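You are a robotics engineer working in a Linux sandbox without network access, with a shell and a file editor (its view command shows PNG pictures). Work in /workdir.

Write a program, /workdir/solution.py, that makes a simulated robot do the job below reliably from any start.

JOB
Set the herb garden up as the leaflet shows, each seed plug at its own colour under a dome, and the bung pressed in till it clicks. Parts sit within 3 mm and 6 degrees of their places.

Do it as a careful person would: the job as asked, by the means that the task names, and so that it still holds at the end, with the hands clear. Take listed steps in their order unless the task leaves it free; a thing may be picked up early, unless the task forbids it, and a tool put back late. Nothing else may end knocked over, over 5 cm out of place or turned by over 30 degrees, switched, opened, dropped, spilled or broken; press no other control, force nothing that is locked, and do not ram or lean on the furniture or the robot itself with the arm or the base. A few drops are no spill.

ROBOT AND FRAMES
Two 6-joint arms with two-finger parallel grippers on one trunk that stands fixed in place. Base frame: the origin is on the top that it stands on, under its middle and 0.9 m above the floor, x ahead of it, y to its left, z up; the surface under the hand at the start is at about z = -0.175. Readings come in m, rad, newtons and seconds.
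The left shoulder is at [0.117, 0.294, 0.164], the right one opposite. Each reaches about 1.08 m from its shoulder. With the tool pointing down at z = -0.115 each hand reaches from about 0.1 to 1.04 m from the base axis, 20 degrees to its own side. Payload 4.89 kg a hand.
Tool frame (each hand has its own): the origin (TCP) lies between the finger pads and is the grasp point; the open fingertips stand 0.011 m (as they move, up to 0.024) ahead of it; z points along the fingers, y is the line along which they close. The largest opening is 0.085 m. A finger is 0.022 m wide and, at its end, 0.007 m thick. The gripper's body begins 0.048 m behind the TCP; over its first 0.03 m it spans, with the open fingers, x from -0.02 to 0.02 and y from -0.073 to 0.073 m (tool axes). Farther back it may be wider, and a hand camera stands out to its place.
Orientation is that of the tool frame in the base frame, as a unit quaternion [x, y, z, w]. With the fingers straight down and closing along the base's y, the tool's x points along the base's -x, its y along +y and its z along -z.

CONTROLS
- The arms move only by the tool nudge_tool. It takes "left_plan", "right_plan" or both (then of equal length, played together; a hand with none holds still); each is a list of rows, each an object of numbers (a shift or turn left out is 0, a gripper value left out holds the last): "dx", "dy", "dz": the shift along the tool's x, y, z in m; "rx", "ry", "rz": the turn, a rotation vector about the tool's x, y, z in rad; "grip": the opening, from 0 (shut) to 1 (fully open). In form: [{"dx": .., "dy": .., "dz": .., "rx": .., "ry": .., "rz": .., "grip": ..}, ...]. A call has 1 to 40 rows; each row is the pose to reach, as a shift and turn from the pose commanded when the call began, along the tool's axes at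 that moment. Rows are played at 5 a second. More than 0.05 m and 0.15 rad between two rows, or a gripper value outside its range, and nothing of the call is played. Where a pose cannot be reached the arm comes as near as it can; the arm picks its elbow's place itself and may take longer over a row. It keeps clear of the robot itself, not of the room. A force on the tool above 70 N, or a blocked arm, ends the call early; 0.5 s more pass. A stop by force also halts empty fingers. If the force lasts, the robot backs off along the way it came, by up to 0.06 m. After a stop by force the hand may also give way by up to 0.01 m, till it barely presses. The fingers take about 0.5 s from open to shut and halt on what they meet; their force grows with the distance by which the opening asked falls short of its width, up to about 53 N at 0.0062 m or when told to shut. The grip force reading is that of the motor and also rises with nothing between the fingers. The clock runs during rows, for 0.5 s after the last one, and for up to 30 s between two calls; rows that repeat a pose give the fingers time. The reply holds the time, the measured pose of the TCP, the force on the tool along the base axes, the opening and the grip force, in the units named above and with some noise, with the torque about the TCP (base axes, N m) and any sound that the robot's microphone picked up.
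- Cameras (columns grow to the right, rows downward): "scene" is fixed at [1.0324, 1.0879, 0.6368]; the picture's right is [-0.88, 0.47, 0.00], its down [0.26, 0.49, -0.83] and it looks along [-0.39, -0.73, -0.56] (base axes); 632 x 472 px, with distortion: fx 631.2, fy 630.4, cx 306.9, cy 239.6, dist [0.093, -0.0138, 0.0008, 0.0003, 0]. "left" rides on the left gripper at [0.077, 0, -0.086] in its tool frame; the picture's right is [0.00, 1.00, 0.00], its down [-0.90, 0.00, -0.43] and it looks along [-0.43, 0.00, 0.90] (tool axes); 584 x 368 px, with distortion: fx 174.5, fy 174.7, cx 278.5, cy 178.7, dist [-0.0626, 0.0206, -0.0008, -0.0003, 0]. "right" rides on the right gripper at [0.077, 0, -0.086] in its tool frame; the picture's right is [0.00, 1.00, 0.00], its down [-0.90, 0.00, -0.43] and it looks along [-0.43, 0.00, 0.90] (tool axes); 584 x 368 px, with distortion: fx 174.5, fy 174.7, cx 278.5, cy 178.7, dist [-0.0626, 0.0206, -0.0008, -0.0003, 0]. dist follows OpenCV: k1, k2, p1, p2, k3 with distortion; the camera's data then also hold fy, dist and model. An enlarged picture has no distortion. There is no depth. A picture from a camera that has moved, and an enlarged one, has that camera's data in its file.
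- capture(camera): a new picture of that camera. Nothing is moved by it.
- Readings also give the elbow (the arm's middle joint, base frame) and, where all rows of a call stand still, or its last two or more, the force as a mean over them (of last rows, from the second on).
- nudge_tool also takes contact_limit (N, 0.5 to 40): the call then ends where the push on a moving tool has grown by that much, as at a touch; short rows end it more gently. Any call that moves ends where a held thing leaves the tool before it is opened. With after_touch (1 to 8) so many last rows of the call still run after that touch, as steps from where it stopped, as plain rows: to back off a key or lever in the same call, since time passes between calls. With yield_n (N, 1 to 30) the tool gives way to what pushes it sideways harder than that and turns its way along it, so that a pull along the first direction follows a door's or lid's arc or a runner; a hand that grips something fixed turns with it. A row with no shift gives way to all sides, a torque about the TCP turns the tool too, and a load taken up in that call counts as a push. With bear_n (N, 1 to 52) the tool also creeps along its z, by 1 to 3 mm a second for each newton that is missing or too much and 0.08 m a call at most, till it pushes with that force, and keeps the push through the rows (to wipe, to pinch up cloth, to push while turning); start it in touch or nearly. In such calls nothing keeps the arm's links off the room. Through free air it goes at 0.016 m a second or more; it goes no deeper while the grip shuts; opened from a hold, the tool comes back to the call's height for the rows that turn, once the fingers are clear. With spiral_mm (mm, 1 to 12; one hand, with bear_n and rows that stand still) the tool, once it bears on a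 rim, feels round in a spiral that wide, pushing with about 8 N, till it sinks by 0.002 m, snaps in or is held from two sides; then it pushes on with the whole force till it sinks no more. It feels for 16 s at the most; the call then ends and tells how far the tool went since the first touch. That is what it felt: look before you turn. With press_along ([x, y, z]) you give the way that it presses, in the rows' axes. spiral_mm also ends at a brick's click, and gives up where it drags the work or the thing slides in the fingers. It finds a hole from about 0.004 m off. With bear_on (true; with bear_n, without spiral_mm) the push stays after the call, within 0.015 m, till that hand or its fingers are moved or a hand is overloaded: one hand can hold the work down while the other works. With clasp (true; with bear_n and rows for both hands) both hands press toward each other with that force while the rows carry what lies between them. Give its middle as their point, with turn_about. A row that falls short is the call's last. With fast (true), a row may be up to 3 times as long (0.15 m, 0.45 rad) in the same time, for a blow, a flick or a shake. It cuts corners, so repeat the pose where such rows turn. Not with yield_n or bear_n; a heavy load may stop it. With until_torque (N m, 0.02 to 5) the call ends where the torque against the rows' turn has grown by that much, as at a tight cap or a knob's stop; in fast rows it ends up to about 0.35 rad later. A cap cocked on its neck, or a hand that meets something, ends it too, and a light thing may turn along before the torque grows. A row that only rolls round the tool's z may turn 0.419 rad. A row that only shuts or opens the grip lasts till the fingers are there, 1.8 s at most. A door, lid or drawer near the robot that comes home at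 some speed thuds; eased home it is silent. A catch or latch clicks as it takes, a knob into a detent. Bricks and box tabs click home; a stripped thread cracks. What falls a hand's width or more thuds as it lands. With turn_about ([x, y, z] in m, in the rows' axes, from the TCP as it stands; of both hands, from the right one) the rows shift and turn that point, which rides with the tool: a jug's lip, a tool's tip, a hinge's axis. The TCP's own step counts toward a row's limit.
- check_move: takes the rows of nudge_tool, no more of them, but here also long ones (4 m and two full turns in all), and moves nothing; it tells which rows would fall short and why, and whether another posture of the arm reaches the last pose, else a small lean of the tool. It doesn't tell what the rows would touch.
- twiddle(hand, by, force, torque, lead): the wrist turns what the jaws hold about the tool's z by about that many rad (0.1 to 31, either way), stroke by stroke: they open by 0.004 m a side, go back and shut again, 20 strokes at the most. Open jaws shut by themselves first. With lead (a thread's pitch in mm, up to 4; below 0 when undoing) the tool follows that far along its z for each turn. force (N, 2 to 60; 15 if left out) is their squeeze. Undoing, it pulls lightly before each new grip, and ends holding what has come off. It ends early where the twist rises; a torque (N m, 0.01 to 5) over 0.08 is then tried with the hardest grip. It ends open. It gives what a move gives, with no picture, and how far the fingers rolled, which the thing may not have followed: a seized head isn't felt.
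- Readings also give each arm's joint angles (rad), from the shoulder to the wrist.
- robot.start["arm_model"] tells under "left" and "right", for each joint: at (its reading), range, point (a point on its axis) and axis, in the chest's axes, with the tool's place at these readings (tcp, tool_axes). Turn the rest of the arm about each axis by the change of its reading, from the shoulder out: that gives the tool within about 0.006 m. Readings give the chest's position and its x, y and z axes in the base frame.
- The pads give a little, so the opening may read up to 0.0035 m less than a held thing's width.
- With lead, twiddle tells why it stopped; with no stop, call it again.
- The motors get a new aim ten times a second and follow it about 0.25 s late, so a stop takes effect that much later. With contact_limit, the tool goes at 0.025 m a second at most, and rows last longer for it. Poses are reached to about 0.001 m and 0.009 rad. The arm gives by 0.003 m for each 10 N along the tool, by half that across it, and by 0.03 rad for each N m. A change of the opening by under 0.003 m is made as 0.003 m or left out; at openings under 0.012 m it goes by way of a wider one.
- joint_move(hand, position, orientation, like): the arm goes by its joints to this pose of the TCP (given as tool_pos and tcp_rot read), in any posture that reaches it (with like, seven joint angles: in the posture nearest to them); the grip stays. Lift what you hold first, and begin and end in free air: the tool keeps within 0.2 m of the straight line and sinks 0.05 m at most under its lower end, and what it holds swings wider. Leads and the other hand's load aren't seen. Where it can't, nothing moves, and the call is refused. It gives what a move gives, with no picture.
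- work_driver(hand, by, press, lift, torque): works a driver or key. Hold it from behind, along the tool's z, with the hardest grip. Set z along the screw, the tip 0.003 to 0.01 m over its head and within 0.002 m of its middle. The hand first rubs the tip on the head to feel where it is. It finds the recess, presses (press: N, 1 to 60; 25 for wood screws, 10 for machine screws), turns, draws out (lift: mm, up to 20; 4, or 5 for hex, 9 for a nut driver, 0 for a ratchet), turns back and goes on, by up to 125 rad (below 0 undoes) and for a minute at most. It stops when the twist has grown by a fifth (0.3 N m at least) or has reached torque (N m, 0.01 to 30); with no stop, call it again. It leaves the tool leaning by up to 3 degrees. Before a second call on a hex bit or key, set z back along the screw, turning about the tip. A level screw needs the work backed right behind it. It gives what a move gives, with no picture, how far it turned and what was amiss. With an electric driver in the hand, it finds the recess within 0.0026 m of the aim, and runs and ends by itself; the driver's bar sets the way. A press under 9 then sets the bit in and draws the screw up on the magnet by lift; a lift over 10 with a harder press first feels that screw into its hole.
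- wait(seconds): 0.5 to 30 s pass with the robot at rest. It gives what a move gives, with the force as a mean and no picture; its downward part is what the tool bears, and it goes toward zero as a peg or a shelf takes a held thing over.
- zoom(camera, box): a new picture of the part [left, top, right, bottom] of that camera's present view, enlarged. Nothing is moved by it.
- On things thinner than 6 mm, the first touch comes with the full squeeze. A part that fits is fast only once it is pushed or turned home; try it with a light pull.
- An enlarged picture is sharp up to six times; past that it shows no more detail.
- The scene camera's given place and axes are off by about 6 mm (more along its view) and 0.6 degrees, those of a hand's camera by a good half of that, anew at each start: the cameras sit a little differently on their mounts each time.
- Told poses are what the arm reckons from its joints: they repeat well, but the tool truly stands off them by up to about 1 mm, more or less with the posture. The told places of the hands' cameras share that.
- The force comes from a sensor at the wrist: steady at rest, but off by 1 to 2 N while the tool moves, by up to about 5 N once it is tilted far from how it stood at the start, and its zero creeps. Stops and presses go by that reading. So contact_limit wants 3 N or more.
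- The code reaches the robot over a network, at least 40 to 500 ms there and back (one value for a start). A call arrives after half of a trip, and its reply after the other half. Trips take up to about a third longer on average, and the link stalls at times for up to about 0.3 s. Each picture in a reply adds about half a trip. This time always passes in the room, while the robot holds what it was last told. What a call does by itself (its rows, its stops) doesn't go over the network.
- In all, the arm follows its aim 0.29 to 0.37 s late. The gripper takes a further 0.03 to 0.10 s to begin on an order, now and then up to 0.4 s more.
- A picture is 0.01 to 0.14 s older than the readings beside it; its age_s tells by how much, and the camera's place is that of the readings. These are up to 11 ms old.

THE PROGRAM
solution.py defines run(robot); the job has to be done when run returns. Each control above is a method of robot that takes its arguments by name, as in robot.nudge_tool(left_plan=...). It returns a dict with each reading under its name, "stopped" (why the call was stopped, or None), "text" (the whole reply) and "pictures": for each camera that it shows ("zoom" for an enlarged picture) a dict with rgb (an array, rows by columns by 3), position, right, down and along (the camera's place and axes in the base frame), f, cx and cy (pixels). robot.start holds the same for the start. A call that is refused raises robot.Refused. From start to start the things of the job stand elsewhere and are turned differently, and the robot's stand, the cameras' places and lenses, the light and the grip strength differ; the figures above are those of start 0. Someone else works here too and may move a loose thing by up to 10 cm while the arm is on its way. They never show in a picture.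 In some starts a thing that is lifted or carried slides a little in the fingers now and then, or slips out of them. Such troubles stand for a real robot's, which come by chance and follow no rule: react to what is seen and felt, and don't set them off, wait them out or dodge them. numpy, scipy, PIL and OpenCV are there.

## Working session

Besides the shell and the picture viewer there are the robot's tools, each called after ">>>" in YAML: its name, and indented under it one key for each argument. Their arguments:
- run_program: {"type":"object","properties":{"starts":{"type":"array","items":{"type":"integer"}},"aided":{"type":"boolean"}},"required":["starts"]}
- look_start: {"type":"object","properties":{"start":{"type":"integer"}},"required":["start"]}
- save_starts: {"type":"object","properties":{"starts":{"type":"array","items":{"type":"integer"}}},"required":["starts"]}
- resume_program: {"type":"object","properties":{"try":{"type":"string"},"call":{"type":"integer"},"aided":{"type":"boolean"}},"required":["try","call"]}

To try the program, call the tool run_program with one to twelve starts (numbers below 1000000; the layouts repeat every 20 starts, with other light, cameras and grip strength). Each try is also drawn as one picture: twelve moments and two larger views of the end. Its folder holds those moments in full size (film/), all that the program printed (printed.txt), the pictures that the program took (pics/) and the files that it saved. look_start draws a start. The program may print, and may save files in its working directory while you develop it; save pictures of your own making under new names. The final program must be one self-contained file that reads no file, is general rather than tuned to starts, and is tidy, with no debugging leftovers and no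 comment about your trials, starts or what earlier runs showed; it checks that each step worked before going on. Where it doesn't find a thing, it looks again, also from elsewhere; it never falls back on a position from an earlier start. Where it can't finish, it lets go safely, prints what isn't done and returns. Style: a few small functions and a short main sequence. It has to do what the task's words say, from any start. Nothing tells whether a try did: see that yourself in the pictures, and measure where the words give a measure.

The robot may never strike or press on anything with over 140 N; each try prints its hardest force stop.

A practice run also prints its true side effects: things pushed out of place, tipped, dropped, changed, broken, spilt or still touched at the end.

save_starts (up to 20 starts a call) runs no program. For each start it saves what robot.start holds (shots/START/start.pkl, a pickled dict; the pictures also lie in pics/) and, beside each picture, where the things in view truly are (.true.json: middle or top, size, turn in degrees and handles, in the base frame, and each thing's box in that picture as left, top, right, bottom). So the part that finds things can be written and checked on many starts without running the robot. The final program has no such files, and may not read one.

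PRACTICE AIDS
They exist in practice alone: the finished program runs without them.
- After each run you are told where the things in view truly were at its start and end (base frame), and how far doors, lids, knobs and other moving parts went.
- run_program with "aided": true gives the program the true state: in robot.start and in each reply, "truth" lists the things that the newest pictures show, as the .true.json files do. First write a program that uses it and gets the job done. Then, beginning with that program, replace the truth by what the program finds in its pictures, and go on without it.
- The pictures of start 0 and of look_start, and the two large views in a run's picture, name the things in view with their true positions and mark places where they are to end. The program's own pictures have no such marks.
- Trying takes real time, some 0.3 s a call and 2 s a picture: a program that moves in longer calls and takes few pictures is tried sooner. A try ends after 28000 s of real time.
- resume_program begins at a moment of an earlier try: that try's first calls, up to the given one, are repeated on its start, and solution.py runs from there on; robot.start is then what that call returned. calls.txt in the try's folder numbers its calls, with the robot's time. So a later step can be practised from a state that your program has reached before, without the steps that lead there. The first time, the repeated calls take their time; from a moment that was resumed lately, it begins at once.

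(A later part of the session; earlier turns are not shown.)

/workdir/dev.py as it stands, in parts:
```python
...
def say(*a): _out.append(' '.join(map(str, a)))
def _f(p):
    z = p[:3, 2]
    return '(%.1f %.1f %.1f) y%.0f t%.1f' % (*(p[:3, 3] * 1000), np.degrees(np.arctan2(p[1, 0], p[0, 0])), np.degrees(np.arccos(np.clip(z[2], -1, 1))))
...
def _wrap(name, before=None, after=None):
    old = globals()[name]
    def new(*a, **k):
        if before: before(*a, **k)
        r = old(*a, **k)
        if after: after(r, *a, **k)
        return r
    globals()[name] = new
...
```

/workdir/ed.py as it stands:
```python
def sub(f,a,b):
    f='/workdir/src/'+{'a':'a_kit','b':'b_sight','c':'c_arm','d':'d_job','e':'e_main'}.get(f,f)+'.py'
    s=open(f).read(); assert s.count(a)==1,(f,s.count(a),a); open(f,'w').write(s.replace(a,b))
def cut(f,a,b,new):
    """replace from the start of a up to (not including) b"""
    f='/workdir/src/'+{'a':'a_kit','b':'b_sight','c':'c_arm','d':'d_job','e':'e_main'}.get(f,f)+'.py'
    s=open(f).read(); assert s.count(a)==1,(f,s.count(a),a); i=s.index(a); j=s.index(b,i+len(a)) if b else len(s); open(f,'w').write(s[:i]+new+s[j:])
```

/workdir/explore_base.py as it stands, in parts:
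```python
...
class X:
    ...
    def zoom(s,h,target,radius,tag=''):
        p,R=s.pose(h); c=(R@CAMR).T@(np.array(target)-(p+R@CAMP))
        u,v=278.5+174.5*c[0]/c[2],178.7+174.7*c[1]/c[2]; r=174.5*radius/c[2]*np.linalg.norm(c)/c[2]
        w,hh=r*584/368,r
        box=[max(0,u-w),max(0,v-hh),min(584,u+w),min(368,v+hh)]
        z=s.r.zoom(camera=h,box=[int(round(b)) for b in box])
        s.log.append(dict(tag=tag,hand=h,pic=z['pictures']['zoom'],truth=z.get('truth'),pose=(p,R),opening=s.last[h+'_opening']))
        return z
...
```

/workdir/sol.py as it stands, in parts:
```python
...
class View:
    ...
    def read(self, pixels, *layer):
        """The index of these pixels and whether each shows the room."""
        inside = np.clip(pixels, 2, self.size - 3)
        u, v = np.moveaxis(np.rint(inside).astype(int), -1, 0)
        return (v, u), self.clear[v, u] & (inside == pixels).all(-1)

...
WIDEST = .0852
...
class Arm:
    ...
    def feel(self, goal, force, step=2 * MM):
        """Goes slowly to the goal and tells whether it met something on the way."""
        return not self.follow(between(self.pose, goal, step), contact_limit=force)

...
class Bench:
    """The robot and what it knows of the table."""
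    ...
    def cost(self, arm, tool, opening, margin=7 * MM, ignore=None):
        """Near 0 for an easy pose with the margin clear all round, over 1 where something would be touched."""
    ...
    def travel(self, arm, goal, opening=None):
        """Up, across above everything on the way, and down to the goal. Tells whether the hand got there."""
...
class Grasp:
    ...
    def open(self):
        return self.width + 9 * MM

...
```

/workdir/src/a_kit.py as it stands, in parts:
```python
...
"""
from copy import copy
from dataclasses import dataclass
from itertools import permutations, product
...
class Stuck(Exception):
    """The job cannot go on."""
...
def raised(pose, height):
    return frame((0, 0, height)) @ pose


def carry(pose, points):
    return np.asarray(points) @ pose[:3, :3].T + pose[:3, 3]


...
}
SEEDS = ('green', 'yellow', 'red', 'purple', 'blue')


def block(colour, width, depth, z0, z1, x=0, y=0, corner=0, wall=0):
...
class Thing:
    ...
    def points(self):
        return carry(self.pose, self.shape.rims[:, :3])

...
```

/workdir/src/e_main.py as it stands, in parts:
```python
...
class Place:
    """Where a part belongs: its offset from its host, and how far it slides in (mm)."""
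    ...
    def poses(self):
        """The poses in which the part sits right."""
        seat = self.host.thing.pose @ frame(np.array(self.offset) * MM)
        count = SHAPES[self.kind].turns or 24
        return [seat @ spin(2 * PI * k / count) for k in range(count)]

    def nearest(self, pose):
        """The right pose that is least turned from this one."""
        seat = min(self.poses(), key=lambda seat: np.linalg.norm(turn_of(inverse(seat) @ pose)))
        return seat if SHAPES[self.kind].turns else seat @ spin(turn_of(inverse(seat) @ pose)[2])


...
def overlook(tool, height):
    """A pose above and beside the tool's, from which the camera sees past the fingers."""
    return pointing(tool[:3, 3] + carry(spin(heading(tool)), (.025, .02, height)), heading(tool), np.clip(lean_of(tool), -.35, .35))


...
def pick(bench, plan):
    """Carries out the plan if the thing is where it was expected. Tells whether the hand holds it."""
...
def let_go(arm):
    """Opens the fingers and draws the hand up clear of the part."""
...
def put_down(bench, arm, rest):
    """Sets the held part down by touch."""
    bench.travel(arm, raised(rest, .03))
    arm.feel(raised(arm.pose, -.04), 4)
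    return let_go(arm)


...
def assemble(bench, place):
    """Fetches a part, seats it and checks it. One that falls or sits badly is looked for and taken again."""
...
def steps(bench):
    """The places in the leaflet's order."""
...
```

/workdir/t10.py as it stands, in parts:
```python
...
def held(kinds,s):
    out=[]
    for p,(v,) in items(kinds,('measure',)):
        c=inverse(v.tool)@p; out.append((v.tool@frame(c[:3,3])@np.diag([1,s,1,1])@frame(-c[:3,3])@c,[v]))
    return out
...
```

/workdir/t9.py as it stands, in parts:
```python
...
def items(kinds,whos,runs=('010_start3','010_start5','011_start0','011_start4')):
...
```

```bash
cd /workdir && cat src/d_job.py
```

```text
# ---------------------------------------------------------------- the table

SMALL = ('pump', 'cup', 'dome', 'bung', *SEEDS)
BODY = Shape(cone('any', 60, 60, 0, 900), *[cone('any', 80, 80, 0, 230, 60, y) for y in (-420, 420)])
HAND = len(gripper_balls(0))


class Bench:
    """The robot and what it knows of the table."""

    def __init__(self, robot):
        readings = dict(robot.start)
        self.arms = [Arm(robot, name, readings) for name in ('left', 'right')]
        self.loose, self.built, self.scenery = [], [], []
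        self.missing = []   # loose things that are no longer where they were
        self.spots = []     # level places that parts were taken from
        self.level = None

    def other(self, arm):
        return self.arms[arm.side > 0]

    def cost(self, arm, tool, opening, margin=7 * MM, ignore=None):
        """Near 0 for an easy pose with the margin clear all round, over 1 where something would be touched."""
        posture = arm.balls(tool, opening)
        if posture is None:
            return 9
        balls, roll = posture
        room = [(thing.distance(balls[:, :3]) - balls[:, 3]).min()
                for thing in self.loose + self.built + self.scenery if thing is not ignore]
        room += [(BODY.distance(balls[:HAND + 18, :3]) - balls[:HAND + 18, 3]).min(),
                 max((apart(balls, parked) - .03 for _, parked in self.other(arm).rests), default=1),
                 (balls[:, 2] - balls[:, 3]).min() - self.level + margin / 2]
        return min(max(1 - min(room) / margin, 0), 8) + .02 * abs(roll) + .2 * max(abs(roll) - 2.5, 0)

    def travel(self, arm, goal, opening=None):
        """Up, across above everything on the way, and down to the goal. Tells whether the hand got there."""
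        start = arm.pose
        load = gripper_balls(arm.opening)[:48:4, :3]
        if arm.held:
            load = np.vstack([load, carry(arm.hold, arm.held.shape.rims[::2, :3])])

        def route(height):
            ends = [raised(pose, max(height - pose[2, 3], 0)) for pose in (start, goal)]
            return ends[:1] + arm.sweep(*ends)

        def is_clear(poses, limit):
            points = np.vstack([carry(pose, load) for pose in poses])
            return (points[:, 2].min() > self.level + .072
                    and all(thing.distance(points).min() > .022 for thing in self.loose + self.built)
                    and all(self.cost(arm, pose, arm.opening) < limit for pose in poses[1:]))

        heights = np.arange(min(start[2, 3], goal[2, 3]), self.level + .42, .02)
        limits = (max(min(self.cost(arm, goal, arm.opening), .9) + .1, .5), 1)
        poses = next((route(height) for limit, height in product(limits, heights) if is_clear(route(height), limit)), None)
        if poses is None:
            return False
        self.make_way(arm, poses + [goal])
        poses = between(start, poses[0], .03) + poses + poses[-1:] + between(poses[-1], goal, .03) + [goal] * 2
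        return arm.follow(poses, opening) and gap(arm.pose, goal) < 6 * MM

    def make_way(self, arm, poses):
        """Sends the other arm to a rest from which it does not hinder these poses."""
        other = self.other(arm)
        needed = np.vstack([posture[0] for posture in (arm.balls(pose, .085) for pose in poses) if posture] or [[9] * 4])
        rest, _ = max(other.rests, key=lambda rest: min(apart(needed, rest[1]), .08) - .01 * gap(rest[0], other.pose))
        if gap(other.pose, rest) > .02:
            top = raised(other.pose, max(rest[2, 3] - other.pose[2, 3], 0))
            other.follow(between(other.pose, top, .035) + [top] + other.sweep(top, rest) + [rest])

    def survey(self):
        """Finds the table, the leaflet and the tank, trues both cameras and notes the loose parts."""
        guess, views = self.arms[0].pose[2, 3] - .32, []
        for arm in self.arms:
            top = raised(arm.pose, .1)
            for yaw in (0, -1.4, 1.4):
                arm.move(top @ spin(yaw))
                views.append(arm.look())
        self.level = table_height(views, guess) - 4 * MM
        self.scenery = [thing for thing in find('leaflet', views, self.level, 20)
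                        if thing.score > .25 and thing.pose[0, 3] > .12][:1]
        tank = next(iter(find('tank', views, self.level, 3)), None)
        if tank is None:
            raise Stuck('the tank was not found')
        self.built = [tank]
        for arm in self.arms:
            rests = [frame(arm.base * (1, 1, 0), (0, 0, arm.side * swing)) @ pointing((.44, 0, self.level + .4), 0)
                     for swing in (-.2, 0, .3, .6, .9)]
            rests = [pose for pose in rests if self.cost(arm, pose, .085, .025) < .5] or rests[:1]
            arm.rests = [(pose, arm.balls(pose, .085)[0]) for pose in rests]
        for arm in self.arms:
            self.true_camera(arm, tank)
        self.level = tank.pose[2, 3]
        for thing in self.scenery:
            fit(thing, views, (12, 8, 4), STANDING + (0, 0, 0, .02, 0, 0, 0, 0))
        views = [view.without([tank]) for view in views]
        for kind in GRASPS:
            self.note(find(kind, views, self.level + 3 * MM, 8 if kind in ('cup', 'dome', 'post') else 4), .22)
        return tank

    def true_camera(self, arm, tank):
        """Fits the camera's mounting to pictures of the tank from several sides."""
        views, middle = [], carry(tank.pose, (0, .01, .05))
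        for yaw, lean in ((-1.9, .35), (-.6, -.35), (.6, .35), (1.9, -.35)):
            poses = [arm.viewpoint(middle, .3, yaw * turn, lean * tilt) for turn in (1, .6) for tilt in (1, -1, 0)]
            pose = next((pose for pose in poses if self.cost(arm, pose, .085, .02) < .5), None)
            if pose is not None and self.travel(arm, pose):
                views.append(arm.look(tank.points()))
        if len(views) < 2 or fit(tank, views, (20, 12, 8, 5, 3, 2, 1.5, 1), STANDING, camera=arm.correction).score < .3:
            raise Stuck('the tank could not be measured')

    def note(self, found, least):
        """Enters good finds among the loose things, in the stead of what was noted at their places."""
        def weight(thing):
            return thing.score * (1.5 if thing.shape.turns == 1 else 1)

        for thing in sorted(found, key=weight):
            if thing.score > least and not self.is_on_garden(thing) and not any(map(thing.overlaps, self.scenery)):
                rivals = [other for other in self.loose if thing.overlaps(other) or other.overlaps(thing)]
                if all(other.kind == thing.kind or weight(other) < weight(thing) for other in rivals):
                    self.loose = [other for other in self.loose if other not in rivals] + [thing]

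    def scan(self, view, kinds, centre, reach):
        for kind in kinds:
            self.note(find(kind, [view], self.level + 3 * MM, 5, centre, reach), .33)

    def visit(self, target, distance, reach, lean=0):
        """A picture of the target's surroundings, taken by an empty hand; None if neither gets there."""
        def effort(way):
            arm, pose = way
            return (self.cost(arm, pose, arm.opening, .02) + gap(arm.pose, pose) / 5 + abs(pose[1, 3] - arm.base[1]) / 4
                    + abs(wrap(heading(pose) - heading(arm.pose))) / 30)

        arm, pose = min(((arm, arm.viewpoint(target, distance, yaw, lean))
                         for arm in self.arms if not arm.held for yaw in np.arange(-3, 3.1, .5)), key=effort)
        if self.cost(arm, pose, arm.opening, .02) < .6 and self.travel(arm, pose):
            return arm.look(around(target, reach))
        return None

    def is_possible(self, thing):
        """Whether the thing rests on something and runs into nothing."""
        points = thing.points()
        foot = points[:, 2].min() - self.level
        gaps = {other: other.distance(points) for other in self.built + self.loose + self.scenery}
        hollow = ('deck', 'cup') if thing.kind in SEEDS else ('deck',)
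        return (foot > -5 * MM and (foot < 17 * MM or min(map(min, gaps.values())) < 4 * MM)
                and all(np.mean(gaps[other] < -2 * MM) < .1 for other in gaps if other.kind not in hollow))

    def recheck(self, views, centre):
        """Follows the loose things round the centre; those that are gone are noted as missing."""
        for thing in [thing for thing in self.loose if np.linalg.norm(thing.middle - centre) < .16]:
            others = [other for other in self.built + self.loose if other is not thing]
            if any(view.sample(view.clear, thing.points())[1].all() for view in views):
                if fit(thing, [view.plain() for view in views], (8, 4, 2, 1), LOOSE, others).score < .3:
                    self.loose.remove(thing)
                    self.missing.append(thing)

    def seek(self, kind, centre):
        """Looks from two sides for a part that may lie in any way near the centre, and notes the best find."""
        centre = np.r_[centre[:2], self.level + .02]
        views = [view for lean in (.3, -.3) if (view := self.visit(centre + .03 * UP, .27, .14, lean))]
        if not views:
            return False
        self.recheck(views, centre)
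        known = self.built + self.loose
        views = [view.without(known) for view in views]
        heights = [0, .06] if gap(frame(centre), self.guide.pose) < .3 else [0]
        found = find(kind, views, self.level + 3 * MM, 3, centre, .17)
        for view, height in product(views, heights):
            found += [fit(thing, views, (12, 8, 5, 3, 1.5, 1), FALLEN, self.built)
                      for thing in find_fallen(kind, view, centre + height * UP, .15, 6)]
        for thing in found:
            thing.score = np.mean([all_round(thing, view, known) for view in views])
        best = max(filter(self.is_possible, found), key=lambda thing: thing.score, default=None)
        if best is None or best.score < .35:
            return False
        self.loose.append(best)
        return True

    def candidates(self, kind):
        """The loose things of a kind. While none is known, the hands look over the table bit by bit."""
        for thing in [thing for thing in self.missing if thing.kind == kind]:
            self.missing.remove(thing)
            self.seek(kind, thing.middle)
        middle = self.built[0].pose[:3, 3]
        stations = sorted((np.array([x, y, self.level]) for x in (.1, .27, .44, .61, .78) for y in np.arange(-.6, .7, .25)),
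                          key=lambda station: np.linalg.norm(station - middle))
        for closely, station in product((False, True), stations):
            if any(thing.kind == kind for thing in self.loose):
                break
            if closely:
                self.seek(kind, station)
            elif view := self.visit(station, .38, .12):
                self.scan(view, GRASPS, station, .22)
        return [thing for thing in self.loose if thing.kind == kind]

    def is_on_garden(self, thing):
        return (abs(carry(inverse(self.built[0].pose), thing.middle)[:2]) < (.14, .08)).all()

    def take(self, thing):
        """Strikes the thing off, and remembers the level place that it leaves free."""
        self.loose.remove(thing)
        foot = thing.points()[:, 2].min()
        if foot < self.level + 8 * MM and thing.kind != 'post' and not self.is_on_garden(thing):
            offsets = [(-.06, 0, 0), (0, 0, 0), (.06, 0, 0)] if thing.kind == 'deck' else [thing.shape.middle]
            self.spots += [np.r_[spot[:2], foot] for spot in carry(thing.pose, offsets)]

    def free_spots(self, thing):
        """The level places with the most room round them, the thing's own among them."""
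        def room(spot):
            return min(other.distance(spot + .02 * UP) for other in self.loose + self.built + self.scenery if other is not thing)

        foot = np.r_[thing.middle[:2], thing.points()[:, 2].min()]
        own = [foot] * bool(foot[2] < self.level + 8 * MM and thing.tilt > 2.5)
        return [spot for spot in sorted(self.spots + own, key=room)[-4:] if room(spot) > .03]

    @property
    def guide(self):
        """The part by which the garden is followed."""
        return next((thing for thing in self.built if thing.kind == 'deck'), self.built[0])

    def track(self, view, cover=()):
        """Follows the garden by its deck, should it have been nudged. Tells whether it is still about there."""
        guide = self.guide
        seen, others = Thing(guide.kind, guide.pose), [thing for thing in (*self.built, *cover) if thing is not guide]
        if guide.kind == 'deck':
            fit(seen, [view], (4, 2, 1, .6), SEATED, others=others)
        if judge(seen, [view], others, .03) < (.33 if guide.kind == 'deck' else .12):
            return False
        self.shift(seen.pose @ inverse(guide.pose))
        return True

    def shift(self, change):
        for thing in self.built:
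            thing.pose = change @ thing.pose

    def regard(self):
        """A picture of the whole garden, which is searched for and measured anew."""
        tank, guide = self.built[0], self.guide
        for distance, reach in ((.3, .14), (.38, .22), (.44, .3)):
            view = self.visit(guide.pose[:3, 3], distance, reach)
            for seen in find(guide.kind, [view], guide.pose[2, 3], 4, guide.pose[:3, 3], .3) if view else ():
                seen.pose[2, 3] = guide.pose[2, 3]
                others = [Thing(thing.kind, seen.pose @ inverse(guide.pose) @ thing.pose)
                          for thing in self.built if thing is not guide]
                if fit(seen, [view], (4, 2, 1, .6), SEATED, others=others).score > .4:
                    self.shift(seen.pose @ inverse(guide.pose))
                    fit(tank, [view], (1.5, 1, .6), SEATED, others=self.built[1:])
                    return view
        raise Stuck('the garden was lost from sight')


def apart(balls, others):
    return (np.linalg.norm(balls[:, None, :3] - others[:, :3], axis=2) - balls[:, 3:] - others[:, 3]).min()
```

```bash
cd /workdir && cat src/e_main.py; cat dev.py short.py build.sh
```

```text
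# ---------------------------------------------------------------- grasps

# where the fingertips go on an upright part (y, z), its width there, and the opening that grips it
GRASPS = {'pump': (0, 19, 32, 27), 'deck': (-29, 9, 12, 5), 'cup': (0, 34, 36, 30.5), 'dome': (0, 5, 44, 39),
          'bung': (0, 13, 22, 13), 'post': (0, 100, 16, 9), 'lamp': (0, 5, 30, 21),
          **{seed: (0, 42, 17, 12.5) for seed in SEEDS}}
# the same for one that has toppled (z, width, opening)
WAISTS = {'pump': (18, 32, 27), 'cup': (31.5, 44, 38), 'dome': (10, 44, 39), 'bung': (13, 22, 15), 'post': (112, 16, 9),
          **{seed: (33, 24.5, 18.5) for seed in SEEDS}}
LEANS = (-.8, -.55, 0, .55, .8, 1.05)
HOVER = 25 * MM


@dataclass
class Grasp:
    """The tool's frame in the part's, the part's width and the opening that grips it."""
    tool: np.ndarray
    width: float
    shut: float
    cost: float
    seats: bool     # whether the part can be put in its place when held so

    @property
    def open(self):
        return self.width + 9 * MM

    def is_made(self, opening):
        return self.shut + 1.2 * MM < opening < self.width + 3 * MM


@dataclass(eq=False)
class Place:
    """Where a part belongs: its offset from its host, and how far it slides in (mm)."""
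    kind: str
    host: 'Place'
    offset: tuple
    depth: float
    thing: Thing = None

    def poses(self):
        """The poses in which the part sits right."""
        seat = self.host.thing.pose @ frame(np.array(self.offset) * MM)
        count = SHAPES[self.kind].turns or 24
        return [seat @ spin(2 * PI * k / count) for k in range(count)]

    def nearest(self, pose):
        """The right pose that is least turned from this one."""
        seat = min(self.poses(), key=lambda seat: np.linalg.norm(turn_of(inverse(seat) @ pose)))
        return seat if SHAPES[self.kind].turns else seat @ spin(turn_of(inverse(seat) @ pose)[2])


@dataclass
class Plan:
    """A way to pick a thing up. With a rest, the tool pose for that, the thing is first put down the right way up."""
    cost: float
    arm: Arm
    thing: Thing
    grasp: Grasp
    rest: np.ndarray = None

    @property
    def tool(self):
        return self.thing.pose @ self.grasp.tool


def upright_grasps(thing):
    """Grasps from above the part's top."""
    y, z, width, shut = np.array(GRASPS[thing.kind]) * MM
    count = {0: 24, 1: 2, 4: 4}[thing.shape.turns]
    for lean, turn in product((0, .17, -.17, .35, -.35), range(count)):
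        tool = pointing((0, y, z + (4 + 11 * abs(np.sin(lean))) * MM), PI / 2 + 2 * PI * turn / count, lean)
        yield Grasp(tool @ frame((0, 0, 4 * MM - finger_reach(width))), width, shut, abs(lean) + thing.tilt / 2, True)


def waist_grasps(thing):
    """Grasps across a toppled part, with the fingers closing along a level line."""
    z, width, shut = np.array(WAISTS[thing.kind]) * MM
    waist, axis = carry(thing.pose, z * UP), thing.pose[:3, 2]
    room = waist[2] - thing.points()[:, 2].min() - 2 * MM
    for turn, lean in product(np.arange(0, 2 * PI, PI if abs(axis[2]) < .97 else PI / 6), LEANS):
        beyond = min((room - 11 * MM * abs(np.sin(lean))) / np.cos(lean), 7 * MM)
        tool = pointing(waist, np.arctan2(axis[1], axis[0]) + turn, lean) @ frame((0, 0, beyond - finger_reach(width)))
        yield Grasp(inverse(thing.pose) @ tool, width, shut, .6, thing.kind == 'post')


def overlook(tool, height):
    """A pose above and beside the tool's, from which the camera sees past the fingers."""
    return pointing(tool[:3, 3] + carry(spin(heading(tool)), (.025, .02, height)), heading(tool), np.clip(lean_of(tool), -.35, .35))


def pick_height(bench, thing, tool):
    return max(bench.level + .1, thing.points()[:, 2].max() + .045) + .024 - tool[2, 3]


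def way_cost(bench, arm, tool, height, grasp, ignore=None):
    """The cost of going down to a pose with the fingers just open, and of looking at it from above."""
    if tool[2, 2] > -.45:
        return 9
    poses = [tool, raised(tool, height / 3), raised(tool, height * 2 / 3), overlook(tool, height)]
    return max(bench.cost(arm, pose, grasp.open, ignore=ignore) for pose in poses)


def pick_cost(bench, plan):
    return way_cost(bench, plan.arm, plan.tool, pick_height(bench, plan.thing, plan.tool), plan.grasp, plan.thing)


def best_seat(bench, arm, place, hold, grasp):
    """The cost and tool pose of the easiest way to seat a part that is held so."""
    return min(((way_cost(bench, arm, tool, place.depth * MM + 2 * HOVER, grasp, place.host.thing), tool)
                for tool in (seat @ inverse(hold) for seat in place.poses())), key=lambda way: way[0])


def best_rest(bench, plan):
    """The cost and tool pose of the best way to put a toppled part down: upright, or else at least lying free."""
    thing, lean = plan.thing, lean_of(plan.tool)
    axis = (spin(-heading(plan.tool)) @ thing.pose)[:3, 2]
    ways = [(9, None)]
    for tilt, cost in ((0, 0), (PI / 2, .8), (-PI / 2, .8)):
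        turned = lean + wrap(tilt - np.arctan2(axis[0], axis[2]))
        if not LEANS[0] - .05 < turned < LEANS[-1] + .05:
            continue
        for spot, yaw in product(bench.free_spots(thing), np.arange(12) * PI / 6):
            tool = pointing((0, 0, 0), yaw, turned)
            part = Thing(thing.kind, tool @ inverse(plan.grasp.tool))
            tool[:3, 3] = spot - (*part.middle[:2], part.points()[:, 2].min())
            ways.append((cost + way_cost(bench, plan.arm, tool, .09, plan.grasp, thing)
                         + .1 * gap(tool, plan.tool), tool))
    return min(ways, key=lambda way: way[0])


def best_plan(bench, things, place, failed):
    """The arm, thing and grasp that serve best both to pick the part and to put it down again."""
    plans = [Plan(0, arm, thing, grasp) for thing in things for arm in bench.arms for grasp in
             [*(upright_grasps(thing) if thing.tilt < .8 else ()),
              *(waist_grasps(thing) if thing.tilt > .3 and thing.kind in WAISTS else ())]]
    for plan in plans:
        plan.cost = (bench.cost(plan.arm, plan.tool, plan.grasp.open, ignore=plan.thing) + plan.grasp.cost
                     + .3 * abs(plan.tool[1, 3] - plan.arm.base[1]) + max(.55 - plan.thing.score, 0)
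                     + sum(.3 * np.exp(-np.linalg.norm((plan.tool - tool)[:3] * (1, 1, 1, 50))) for tool in failed))
    best = Plan(6, None, None, None)
    for plan in sorted(plans, key=lambda plan: plan.cost)[:48]:
        if plan.cost + .03 > best.cost:
            break
        if plan.grasp.seats:
            cost, _ = best_seat(bench, plan.arm, place, inverse(plan.grasp.tool), plan.grasp)
        else:
            cost, plan.rest = best_rest(bench, plan)
        plan.cost += max(pick_cost(bench, plan) - .06, 0) + max(cost - .06, 0)
        best = min(best, plan, key=lambda plan: plan.cost)
    if best.arm is None:
        raise Stuck(f'the {place.kind} is out of reach')
    return best


# ---------------------------------------------------------------- picking and placing

def inspect(bench, arm, thing):
    """Measures the thing and notes its neighbours. If it has gone, looks for it round about and says so."""
    centre = thing.middle
    view = arm.look(np.vstack([thing.points(), around(centre, .07)]))
    bench.loose.remove(thing)
    fit(thing, [view.plain()], (8, 4, 2, 1, .6), LOOSE, bench.built)
    bench.scan(view, SMALL, centre, .11)
    rivals = [other.score for other in bench.loose if other.kind != thing.kind and other.overlaps(thing)]
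    if thing.score > .42 and judge(thing, [view], bench.built) >= max(rivals, default=0):
        bench.loose = [other for other in bench.loose if not other.overlaps(thing)] + [thing]
        return True
    bench.scan(arm.look(), [thing.kind], centre, .25)
    if not any(other.kind == thing.kind and np.linalg.norm(other.middle - centre) < .15 for other in bench.loose):
        bench.seek(thing.kind, centre)
    return False


def pick(bench, plan):
    """Carries out the plan if the thing is where it was expected. Tells whether the hand holds it."""
    arm, thing, grasp = plan.arm, plan.thing, plan.grasp
    aimed, expected, height = plan.tool, pick_cost(bench, plan), pick_height(bench, thing, plan.tool)
    if not bench.travel(arm, overlook(aimed, height), grasp.open) or not inspect(bench, arm, thing):
        return False
    if gap(plan.tool, aimed) > 12 * MM or pick_cost(bench, plan) > max(expected + .2, .5):
        return False
    arm.move(raised(plan.tool, height))
    arm.settle(raised(plan.tool, height - 30 * MM))
    if not arm.feel(plan.tool, 4, 4 * MM) or gap(arm.pose, plan.tool) < 2.5 * MM:
        arm.grip(grasp.shut)
        if grasp.is_made(arm.opening):
            bench.take(thing)
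            arm.held, arm.grasp, arm.origin, arm.hold = thing, grasp, arm.pose, inverse(arm.pose) @ thing.pose
            arm.hold[1, 3] = inverse(grasp.tool)[1, 3]
            return True
        arm.grip(grasp.open)
    arm.move(raised(plan.tool, height))
    return False


def let_go(arm):
    """Opens the fingers and draws the hand up clear of the part."""
    part, arm.held, tool = arm.held, None, arm.pose
    part.pose = tool @ arm.hold
    arm.grip(arm.grasp.open)
    height = part.points()[:, 2].max() + .07 - tool[2, 3]
    arm.follow(between(tool, raised(tool, height), .015) + [raised(tool, height)])
    arm.move(overlook(tool, height))
    return part


def put_down(bench, arm, rest):
    """Sets the held part down by touch."""
    bench.travel(arm, raised(rest, .03))
    arm.feel(raised(arm.pose, -.04), 4)
    return let_go(arm)


def fetch(bench, place):
    """Picks a part for the place, standing it up first if need be, and returns the arm that holds it."""
    failed = []
    for _ in range(12):
        things = bench.candidates(place.kind)
        if not things:
            raise Stuck(f'no {place.kind} was found')
        astray = [thing for thing in things if bench.is_on_garden(thing)]
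        plan = best_plan(bench, astray or things, place, failed)
        if not pick(bench, plan):
            failed.append(plan.tool)
        elif plan.rest is None:
            return plan.arm
        else:
            bench.seek(place.kind, put_down(bench, plan.arm, plan.rest).middle)
    raise Stuck(f'the {place.kind} could not be picked up')


def measure(bench, arm, place, tool):
    """Measures the held part and its place. Returns the tool pose that seats it, and whether the garden was seen."""
    part, host = arm.held, place.host.thing
    part.pose = arm.pose @ arm.hold
    mouth = raised(place.nearest(tool @ arm.hold), place.depth * MM)[:3, 3]
    view = arm.look(np.vstack([part.points(), around(mouth, .045)]))
    if fit(part, [view.plain()], (8, 4, 2, 1, .6, .4), IN_HAND, pivot=arm.pose @ frame((0, 0, .015))).score > .3:
        arm.hold = inverse(arm.pose) @ part.pose
    seen = bench.track(view, [part])
    if seen and host.kind in ('cup', 'post'):
        lean = .02 * (host.kind == 'post')
        others = [thing for thing in bench.built + [part] if thing is not host]
        again = fit(Thing(host.kind, host.pose), [view], (2, 1, .6), (MM, MM, 0, lean, lean, .01, 0, 0), others)
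        host.pose = again.pose if again.score > .3 else host.pose
    return place.nearest(tool @ arm.hold) @ inverse(arm.hold), seen


def press_home(bench, arm, place, tool):
    """Presses the bung till it clicks. A new grip, a quarter turn round, sets straight one that has gone askew."""
    home = place.nearest(tool @ arm.hold)
    across = min((home @ spin(turn) @ inverse(arm.hold) for turn in (PI / 2, -PI / 2)),
                 key=lambda pose: bench.cost(arm, pose, arm.grasp.open, ignore=place.host.thing))
    arm.press()
    for pose in (across, tool, across):
        if arm.clicked:
            return
        part, arm.held = arm.held, None
        arm.grip(arm.grasp.open)
        arm.settle(raised(pose, 5 * MM))
        arm.held = part
        arm.grip(arm.grasp.shut)
        arm.press()
    if not arm.clicked:
        raise Stuck('the bung would not click')


def ease_in(bench, arm, place, tool):
    """Lowers the part by touch, feeling round for the mouth if it lands on the rim. Tells whether it went home."""
    arm.clicked = False
    arm.settle(raised(tool, (place.depth + 4) * MM))
    arm.feel(raised(tool, -4 * MM), 5)
    if place.kind == 'bung':
        press_home(bench, arm, place, tool)
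    elif arm.pose[2, 3] > tool[2, 3] + 2.5 * MM:
        arm.wiggle()
    return place.kind == 'bung' or arm.pose[2, 3] < tool[2, 3] + 2.5 * MM


def seat(bench, arm, place):
    """Carries the held part to its place and puts it in. Tells whether that worked."""
    height = place.depth * MM + HOVER
    for attempt in range(3):
        if attempt:
            bench.regard()
        cost, tool = best_seat(bench, arm, place, arm.hold, arm.grasp)
        if cost > 6 or not bench.travel(arm, raised(tool, height)):
            continue
        for _ in range(3):
            aimed, (tool, seen) = tool, measure(bench, arm, place, tool)
            if gap(tool, aimed) < 2.5 * MM:
                break
            arm.move(raised(tool, height))
        if attempt and arm.held.score < .3:
            break
        if attempt or (seen and arm.held.score > .3):
            if ease_in(bench, arm, place, tool):
                return True
            arm.move(raised(tool, height))
    return False


def sits_right(bench, arm, place, part):
    """Checks by sight that the part is in its place."""
    view = arm.look(np.vstack([part.points(), around(part.middle, .05)]))
    bench.track(view, [part])
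    part.pose = right = place.nearest(part.pose)
    fit(part, [view.plain()], (5, 2.5, 1, .6), PLACED, bench.built)
    error = inverse(right) @ part.pose
    if part.score < .4 or abs(error[2, 3]) > 3 * MM or gap(right, part.pose) > 6 * MM or np.linalg.norm(turn_of(error)) > .1:
        return False
    part.pose = frame((*error[:2, 3] @ right[:2, :2].T, 0)) @ right
    fit(part, [view.plain()], (1.5, 1, .6), SEATED, bench.built)
    if part.kind == 'deck':
        bench.shift(part.pose @ inverse(right))
    return True


def assemble(bench, place):
    """Fetches a part, seats it and checks it. One that falls or sits badly is looked for and taken again."""
    for _ in range(6):
        try:
            arm = fetch(bench, place)
            if not seat(bench, arm, place):
                part = put_down(bench, arm, arm.origin)
            elif sits_right(bench, arm, place, part := let_go(arm)):
                place.thing = part
                bench.built.append(part)
                return
            bench.seek(place.kind, part.middle)
        except Slipped as slip:
            any(bench.seek(place.kind, where) for where in slip.args)
    raise Stuck(f'the {place.kind} does not sit right')


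def colours_of(view, deck):
    """The seed colour that is marked beside each hole."""
    hues = [np.angle(np.mean(np.exp(1j * np.radians(view.sample(view.hsv[..., 0], carry(
        deck.pose, [((x + k) * MM, y * MM, 6 * MM) for k in range(-10, 11, 2)]))[0])))) for x, y in MARKS]
    return max(permutations(SEEDS), key=lambda seeds: sum(np.cos(hue - np.radians(COLOURS[seed][0]))
                                                          for hue, seed in zip(hues, seeds)))


def steps(bench):
    """The places in the leaflet's order."""
    tank = Place('tank', None, (0, 0, 0), 0, bench.survey())
    yield Place('pump', tank, (*CRADLE, 12), 10)
    bench.regard()
    yield (deck := Place('deck', tank, (0, 0, 62), 8))
    seeds = colours_of(bench.regard(), deck.thing)
    cups = [Place('cup', deck, (*hole, -24), 30) for hole in HOLES]
    yield from cups
    for cup, seed in zip(cups, seeds):
        yield Place(seed, cup, (0, 0, 3), 39)
    for cup in cups:
        yield Place('dome', cup, (0, 0, 32.5), 26)
    yield Place('bung', deck, (*BUNG_HOLE, 0), 6)
    yield (post := Place('post', tank, (*SOCKET, 45), 25))
    yield Place('lamp', post, (0, 0, 123), 22)


def run(robot):
    bench = Bench(robot)
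    try:
        for place in steps(bench):
            assemble(bench, place)
    except Stuck as reason:
        print('Not done:', reason)
    return bench

# ================================================================ dev hooks
import pickle as _pk, time as _tm, sys as _sys, traceback as _tb
LOG = dict(views=[], fits=[], notes=[], events=[])
_out = []
def say(*a): _out.append(' '.join(map(str, a)))
def _f(p):
    z = p[:3, 2]
    return '(%.1f %.1f %.1f) y%.0f t%.1f' % (*(p[:3, 3] * 1000), np.degrees(np.arctan2(p[1, 0], p[0, 0])), np.degrees(np.arccos(np.clip(z[2], -1, 1))))
def _v(x): return '[' + ' '.join('%.1f' % a for a in x) + ']'
_look = Arm.look
def _look2(self, points=None):
    v = _look(self, points); v.id = len(LOG['views'])
    LOG['views'].append(dict(hand=self.name, tool=self.pose, opening=self.opening, cal=self.correction.copy(), told=v.told, truth=LOG.get('truth'), t=self.readings['t'], who=_sys._getframe(1).f_code.co_name,
                             pic={k: x for k, x in LOG['pic'].items() if k != 'rgb'}, png=cv2.imencode('.png', LOG['pic']['rgb'])[1]))
    return v
Arm.look = _look2
_fit = fit
def fit(thing, views, widths, *a, **k):
    first = thing.pose.copy(); r = _fit(thing, views, widths, *a, **k)
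    who = _sys._getframe(1).f_code.co_name
    if who != 'find' or thing.score > .2: LOG['fits'].append(dict(who=who, kind=thing.kind, views=[v.id for v in views], first=first, pose=thing.pose.copy(), score=thing.score, others=[(o.kind, o.pose.copy()) for o in k.get('others', ())]))
    if who not in ('find', '<listcomp>', 'seek'):
        d = inverse(first) @ thing.pose
        say('  fit', who, thing.kind, [v.id for v in views], _f(thing.pose), 's%.2f' % thing.score + ('/%.2f' % judge(thing, views, k.get('others', ()), .03) if who == 'track' else ''), 'moved', _v((thing.pose - first)[:3, 3] * 1000), _v(np.degrees(turn_of(d))),
              ('cal ' + _v(k['camera'] * 1000)) if k.get('camera') is not None else '')
    return r
class _Spy:
    def __init__(s, r): s.r = r; s.start = r.start; s.Refused = r.Refused; s.n = 0
    def __getattr__(s, name):
        def call(**k):
            rep = getattr(s.r, name)(**k); s.n += 1
            if rep.get('pictures'): LOG['pic'] = list(rep['pictures'].values())[0]; LOG['truth'] = rep.get('truth')
            extra = {a: b for a, b in rep.items() if not a.startswith(('left_', 'right_', 'chest', 'stopped')) and a not in ('t', 'text', 'pictures', 'truth') and 'joints allow' not in a}
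            h = 'left' if 'left_plan' in k else 'right'
            if name == 'nudge_tool' and (rep['stopped'] or extra or len(k) > 1 or len(k[h + '_plan'][0]) < 3 or len(k[h + '_plan']) == 2):
                st = (rep['stopped'] or '').replace('the force on the tool changed by as much as was asked', 'touch').replace('; the commanded pose', '|').split('|')[0].split('): ')[-1]
                say('  #%d t%.0f' % (s.n, rep['t']), h, ' '.join('%s=%s' % (a, b) for a, b in k.items() if 'plan' not in a and a != 'press_along'), _v(np.array(rep[h + '_tool_pos']) * 1000), 'F', _v(rep[h + '_wrist_force']), 'open %.1f' % (rep[h + '_opening'] * 1000), rep[h + '_grip_force'], st[:200], ('!! ' + str(extra)) if extra else '')
            LOG['notes'].append((s.n, name, rep['text']))
            return rep
        return call
def _wrap(name, before=None, after=None):
    old = globals()[name]
    def new(*a, **k):
        if before: before(*a, **k)
        r = old(*a, **k)
        if after: after(r, *a, **k)
        return r
    globals()[name] = new
def _a(bench, place):
    say('==', place.kind, place.offset, 'cpu %.0f' % _tm.process_time(), 'call', bench.arms[0].robot.n)
    if place.kind == 'pump':
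        for t in bench.loose + bench.scenery: say('  loose', t.kind, _f(t.pose), round(t.score, 2))
_wrap('assemble', _a)
_wrap('best_plan', None, lambda r, b, things, *a: say('  plan cost %.2f' % r.cost, r.arm.name, _f(r.thing.pose), 'tool', _v(r.tool[:3, 3] * 1000), 'y%.0f l%.0f' % (np.degrees(heading(r.tool)), np.degrees(lean_of(r.tool))), 'of', len(things), '' if r.rest is None else 'REST %s y%.0f l%.0f' % (_v(r.rest[:3, 3] * 1000), np.degrees(heading(r.rest)), np.degrees(lean_of(r.rest)))))
_seek = Bench.seek
def _seek2(self, kind, centre):
    n = len(LOG['views']); r = _seek(self, kind, centre)
    LOG['events'].append(dict(kind=kind, centre=centre, views=list(range(n, len(LOG['views']))), built=[(t.kind, t.pose.copy()) for t in self.built], loose=[(t.kind, t.pose.copy()) for t in self.loose], level=self.level))
    say('  SEEK', kind, _v(centre * 1000), list(range(n, len(LOG['views']))), r, (_f(self.loose[-1].pose), round(self.loose[-1].score, 2)) if r else ''); return r
Bench.seek = _seek2
_wrap('ease_in', None, lambda r, b, arm, place, tool: say('  eased', place.kind, r, 'off', _v((arm.pose - tool)[:3, 3] * 1000)))
_wrap('sits_right', None, lambda r, bench, arm, place, part: say('  sits', place.kind, r, 'in tank', _f(inverse(bench.built[0].pose) @ part.pose)))
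_wrap('colours_of', None, lambda r, *a: say('  colours', r))
_run = run
def run(robot):
    t0 = _tm.time(); c0 = _tm.process_time()
    try:
        _run(_Spy(robot))
    except Exception:
        say(_tb.format_exc()); raise
    finally:
        LOG.pop('pic', 0); _pk.dump(LOG, open('log.pkl', 'wb')); open('dev.txt', 'w').write('\n'.join(_out) + '\n'); print('real %.0f s cpu %.0f s' % (_tm.time() - t0, _tm.process_time() - c0))

_steps = steps
def steps(bench):
    for place in _steps(bench):
        if place.kind in ('deck', 'bung', 'post', 'lamp'): yield place
    for lean in (.6, -.6): bench.visit(bench.built[-1].middle - .05 * UP, .35, .13, lean)
def _cand(self, kind):
    return [t for t in self.loose if t.kind == kind]
Bench.candidates = _cand
_ease = ease_in
def ease_in(bench, arm, place, tool):
    return _ease(bench, arm, place, tool) or place.kind == 'lamp'
_sits = sits_right
def sits_right(bench, arm, place, part):
    return _sits(bench, arm, place, part) or place.kind == 'lamp'
#!/bin/bash
# build.sh [dev-file...] : sol.py = clean program, solution.py = sol.py + dev hooks
cd /workdir; cat src/[a-e]_*.py > sol.py; cat sol.py "$@" > solution.py
```

```bash
cd /workdir && cat ed.py && python - <<'E'
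from ed import *
sub('e','''    part.pose = right = place.nearest(part.pose)
''','''    part.pose = right = place.poses()[0]
''')
sub('e',"Place('lamp', post, (0, 0, 123), 22)","Place('lamp', post, (0, 0, 125), 20)")
sub('e','''    poses = [tool, raised(tool, height / 3), raised(tool, height * 2 / 3), overlook(tool, height)]
    return max(bench.cost(arm, pose, grasp.open, ignore=ignore) for pose in poses)
''','''    poses = [tool, raised(tool, height / 3), raised(tool, height * 2 / 3), overlook(tool, height)]
    costs = [bench.cost(arm, pose, grasp.open, ignore=ignore) for pose in poses]
    return max(costs) if max(costs[2:]) < 1 else 9
''')
sub('e','''    """The arm, thing and grasp that serve best both to pick the part and to put it down again."""''','''    """The arm, thing and grasp that serve best both to pick the part and to put it down again; None if there are none."""''')
sub('e','''    if best.arm is None:
        raise Stuck(f'the {place.kind} is out of reach')
    return best
''','''    return best if best.arm else None
''')
sub('e','''    """Sets the held part down by touch."""
    bench.travel(arm, raised(rest, .03))
    arm.feel(raised(arm.pose, -.04), 4)
''','''    """Sets the held part down by touch: at the rest, or where it is if the way there is barred."""
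    bench.travel(arm, raised(rest, .03))
    foot = Thing(arm.held.kind, arm.pose @ arm.hold).points()[:, 2].min()
    arm.feel(raised(arm.pose, bench.level - .01 - foot), 4)
''')
sub('e','''        if not pick(bench, plan):
            failed''','''        if plan is None:
            for thing in astray or things:
                bench.doubt(thing)
        elif not pick(bench, plan):
            failed''')
sub('e','''    if not arm.clicked:
        raise Stuck('the bung would not click')
''','''    if not arm.clicked:
        let_go(arm)
        raise Stuck('the bung would not click')
''')
sub('d','''    def candidates(self, kind):''','''    def doubt(self, thing):
        """Strikes the thing off, to be looked for afresh."""
        self.loose.remove(thing)
        self.missing.append(thing)

    def candidates(self, kind):''')
sub('d','''                    self.loose.remove(thing)
                    self.missing.append(thing)
''','''                    self.doubt(thing)
''')
cut('e','def run(robot):',None,'''def park(bench):
    """Sets down whatever is still held and takes both hands up and aside."""
    for arm in sorted(bench.arms, key=lambda arm: arm.held is None):
        if arm.held:
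            with suppress(Slipped):
                put_down(bench, arm, arm.origin)
        if arm.rests:
            bench.travel(arm, arm.rests[len(arm.rests) // 2][0], WIDEST)


def run(robot):
    bench = Bench(robot)
    try:
        for place in steps(bench):
            assemble(bench, place)
    except (Stuck, robot.Refused) as reason:
        left = Counter(KIT) - Counter(thing.kind for thing in bench.built)
        print(f'Stopped: {reason}. Not done:', ', '.join(f'{count} x {kind}' for kind, count in left.items()))
    park(bench)
''')
sub('a','''from copy import copy
''','''from collections import Counter
from contextlib import suppress
from copy import copy
''')
sub('a','''SEEDS = ('green', 'yellow', 'red', 'purple', 'blue')
''','''SEEDS = ('green', 'yellow', 'red', 'purple', 'blue')
KIT = ('pump', 'deck', *['cup'] * 5, *SEEDS, *['dome'] * 5, 'bung', 'post', 'lamp')
''')
E
tail -25 src/e_main.py
```

```text
def sub(f,a,b):
    f='/workdir/src/'+{'a':'a_kit','b':'b_sight','c':'c_arm','d':'d_job','e':'e_main'}.get(f,f)+'.py'
    s=open(f).read(); assert s.count(a)==1,(f,s.count(a),a); open(f,'w').write(s.replace(a,b))
def cut(f,a,b,new):
    """replace from the start of a up to (not including) b"""
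    f='/workdir/src/'+{'a':'a_kit','b':'b_sight','c':'c_arm','d':'d_job','e':'e_main'}.get(f,f)+'.py'
    s=open(f).read(); assert s.count(a)==1,(f,s.count(a),a); i=s.index(a); j=s.index(b,i+len(a)) if b else len(s); open(f,'w').write(s[:i]+new+s[j:])
        yield Place('dome', cup, (0, 0, 32.5), 26)
    yield Place('bung', deck, (*BUNG_HOLE, 0), 6)
    yield (post := Place('post', tank, (*SOCKET, 45), 25))
    yield Place('lamp', post, (0, 0, 125), 20)


def park(bench):
    """Sets down whatever is still held and takes both hands up and aside."""
    for arm in sorted(bench.arms, key=lambda arm: arm.held is None):
        if arm.held:
            with suppress(Slipped):
                put_down(bench, arm, arm.origin)
        if arm.rests:
            bench.travel(arm, arm.rests[len(arm.rests) // 2][0], WIDEST)


def run(robot):
    bench = Bench(robot)
    try:
        for place in steps(bench):
            assemble(bench, place)
    except (Stuck, robot.Refused) as reason:
        left = Counter(KIT) - Counter(thing.kind for thing in bench.built)
        print(f'Stopped: {reason}. Not done:', ', '.join(f'{count} x {kind}' for kind, count in left.items()))
    park(bench)
```

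```bash
cd /workdir && python - <<'E'
s=open('dev.py').read()
s=s.replace("_run = run\n","""def _after_park(r, bench):
    if not bench.built: return
    rb = bench.arms[0].robot; p = rb.start['pictures']['scene']
    d = carry(bench.built[0].pose, (0, 0, .09)) - np.array(p['position']); z = d @ np.array(p['along'])
    u, v = p['cx'] + p['f'] * (d @ np.array(p['right'])) / z, p['cy'] + p['f'] * (d @ np.array(p['down'])) / z
    h = p['f'] * .17 / z
    rb.zoom(camera='scene', box=[int(max(u - h, 0)), int(max(v - .75 * h, 0)), int(min(u + h, 631)), int(min(v + .75 * h, 471))])
    say('END t %.0f' % bench.arms[0].readings['t'], 'tank', _f(bench.built[0].pose))
_wrap('park', None, _after_park)
_run = run
""")
s=s.replace("lambda r, b, things, *a: say('  plan cost","lambda r, b, things, *a: say('  NO PLAN', [(t.kind, _f(t.pose)) for t in things]) if r is None else say('  plan cost")
open('dev.py','w').write(s)
E
./build.sh dev.py && python -c "import solution"
```

```text
(no output)
```

>>> run_program:
  starts: [0,2]
  aided: true

```text
start 0: the program ran to its end; ended at 1013 s after 473 calls; force stops 0; side effects: none; picture: runs/015_start0/film.png
truly, at the start (base frame, m): herb garden tank middle [0.534, 0.047, -0.14], turned 63.0 degrees; little water pump middle [0.637, -0.155, -0.149], turned 90.0 degrees; planting deck middle [0.435, -0.255, -0.158], turned 90.0 degrees; black net cup middle [0.404, 0.259, -0.15], turned 90.0 degrees; basil seed plug middle [0.478, 0.387, -0.144], turned 90.0 degrees; clear sprouting dome middle [0.404, 0.451, -0.154], turned 90.0 degrees; black net cup middle [0.404, 0.387, -0.15], turned 90.0 degrees; chive seed plug middle [0.794, 0.311, -0.148], turned 115.0 degrees; clear sprouting dome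 middle [0.478, 0.259, -0.154], turned 90.0 degrees; black net cup middle [0.478, 0.323, -0.15], turned 90.0 degrees; dill seed plug middle [0.404, 0.323, -0.144], turned 90.0 degrees; clear sprouting dome middle [0.552, 0.387, -0.154], turned 90.0 degrees; black net cup middle [0.478, 0.451, -0.15], turned 90.0 degrees; mint seed plug middle [0.602, 0.333, -0.144], turned 104.0 degrees; clear sprouting dome middle [0.626, 0.259, -0.154], turned 90.0 degrees; black net cup middle [0.552, 0.259, -0.15], turned 90.0 degrees
truly, at the end (base frame, m): herb garden tank middle [0.534, 0.047, -0.14], turned 63.0 degrees; little water pump middle [0.522, -0.015, -0.141], turned -101.0 degrees; planting deck middle [0.549, 0.039, -0.1], turned 63.0 degrees; black net cup middle [0.553, -0.014, -0.116], turned 78.0 degrees; basil seed plug middle [0.488, -0.031, -0.106], turned 50.0 degrees; clear sprouting dome middle [0.529, 0.05, -0.087], turned 19.0 degrees; black net cup middle [0.594, 0.069, -0.116], turned 80.0 degrees; chive seed plug middle [0.553, -0.014, -0.106], turned 89.0 degrees; clear sprouting dome middle [0.553, -0.014, -0.087], turned 139.0 degrees; black net cup middle [0.529, 0.051, -0.116], turned 63.0 degrees; dill seed plug middle [0.529, 0.05, -0.106], turned 64.0 degrees; clear sprouting dome middle [0.594, 0.07, -0.087], turned 138.0 degrees; black net cup middle [0.488, -0.032, -0.116], turned -24.0 degrees; mint seed plug middle [0.594, 0.07, -0.106], turned 77.0 degrees; clear sprouting dome middle [0.57, 0.132, -0.087], turned 79.0 degrees; black net cup middle [0.569, 0.132, -0.116], turned 124.0 degrees
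real 1611 s cpu 153 s

start 2: the program ran to its end; ended at 1075 s after 470 calls; force stops 0; side effects: none; picture: runs/015_start2/film.png
truly, at the start (base frame, m): herb garden tank middle [0.583, 0.003, -0.14], turned 94.0 degrees; little water pump middle [0.622, -0.181, -0.149], turned 91.0 degrees; planting deck middle [0.422, -0.285, -0.158], turned 91.0 degrees; black net cup middle [0.404, 0.209, -0.15], turned 90.0 degrees; basil seed plug middle [0.478, 0.337, -0.144], turned 90.0 degrees; clear sprouting dome middle [0.404, 0.401, -0.154], turned 90.0 degrees; black net cup middle [0.404, 0.337, -0.15], turned 90.0 degrees; chive seed plug middle [0.784, 0.289, -0.148], turned 100.0 degrees; clear sprouting dome middle [0.478, 0.209, -0.154], turned 90.0 degrees; black net cup middle [0.478, 0.273, -0.15], turned 90.0 degrees; dill seed plug middle [0.404, 0.273, -0.144], turned 90.0 degrees; clear sprouting dome middle [0.552, 0.337, -0.154], turned 90.0 degrees; black net cup middle [0.478, 0.401, -0.15], turned 90.0 degrees; mint seed plug middle [0.552, 0.273, -0.144], turned 90.0 degrees; clear sprouting dome middle [0.626, 0.209, -0.154], turned 90.0 degrees; black net cup middle [0.552, 0.209, -0.15], turned 90.0 degrees
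truly, at the end (base frame, m): herb garden tank middle [0.583, 0.003, -0.14], turned 94.0 degrees; planting deck middle [0.599, 0.004, -0.1], turned 94.0 degrees; black net cup middle [0.622, 0.052, -0.116], turned 83.0 degrees; basil seed plug middle [0.583, -0.091, -0.106], turned 84.0 degrees; clear sprouting dome middle [0.629, -0.04, -0.087], turned -12.0 degrees; black net cup middle [0.575, 0.002, -0.116], turned 47.0 degrees; chive seed plug middle [0.63, -0.041, -0.106], turned 74.0 degrees; clear sprouting dome middle [0.622, 0.051, -0.087], turned 20.0 degrees; black net cup middle [0.568, 0.094, -0.116], turned 34.0 degrees; dill seed plug middle [0.576, 0.002, -0.106], turned 64.0 degrees; clear sprouting dome middle [0.583, -0.091, -0.087], turned 66.0 degrees; black net cup middle [0.583, -0.091, -0.116], turned 30.0 degrees; mint seed plug middle [0.622, 0.051, -0.106], turned 64.0 degrees; clear sprouting dome middle [0.576, 0.002, -0.087], turned 80.0 degrees; black net cup middle [0.629, -0.04, -0.116], turned 82.0 degrees; thyme seed plug middle [0.569, 0.095, -0.106], turned 49.0 degrees
real 1799 s cpu 147 s
```

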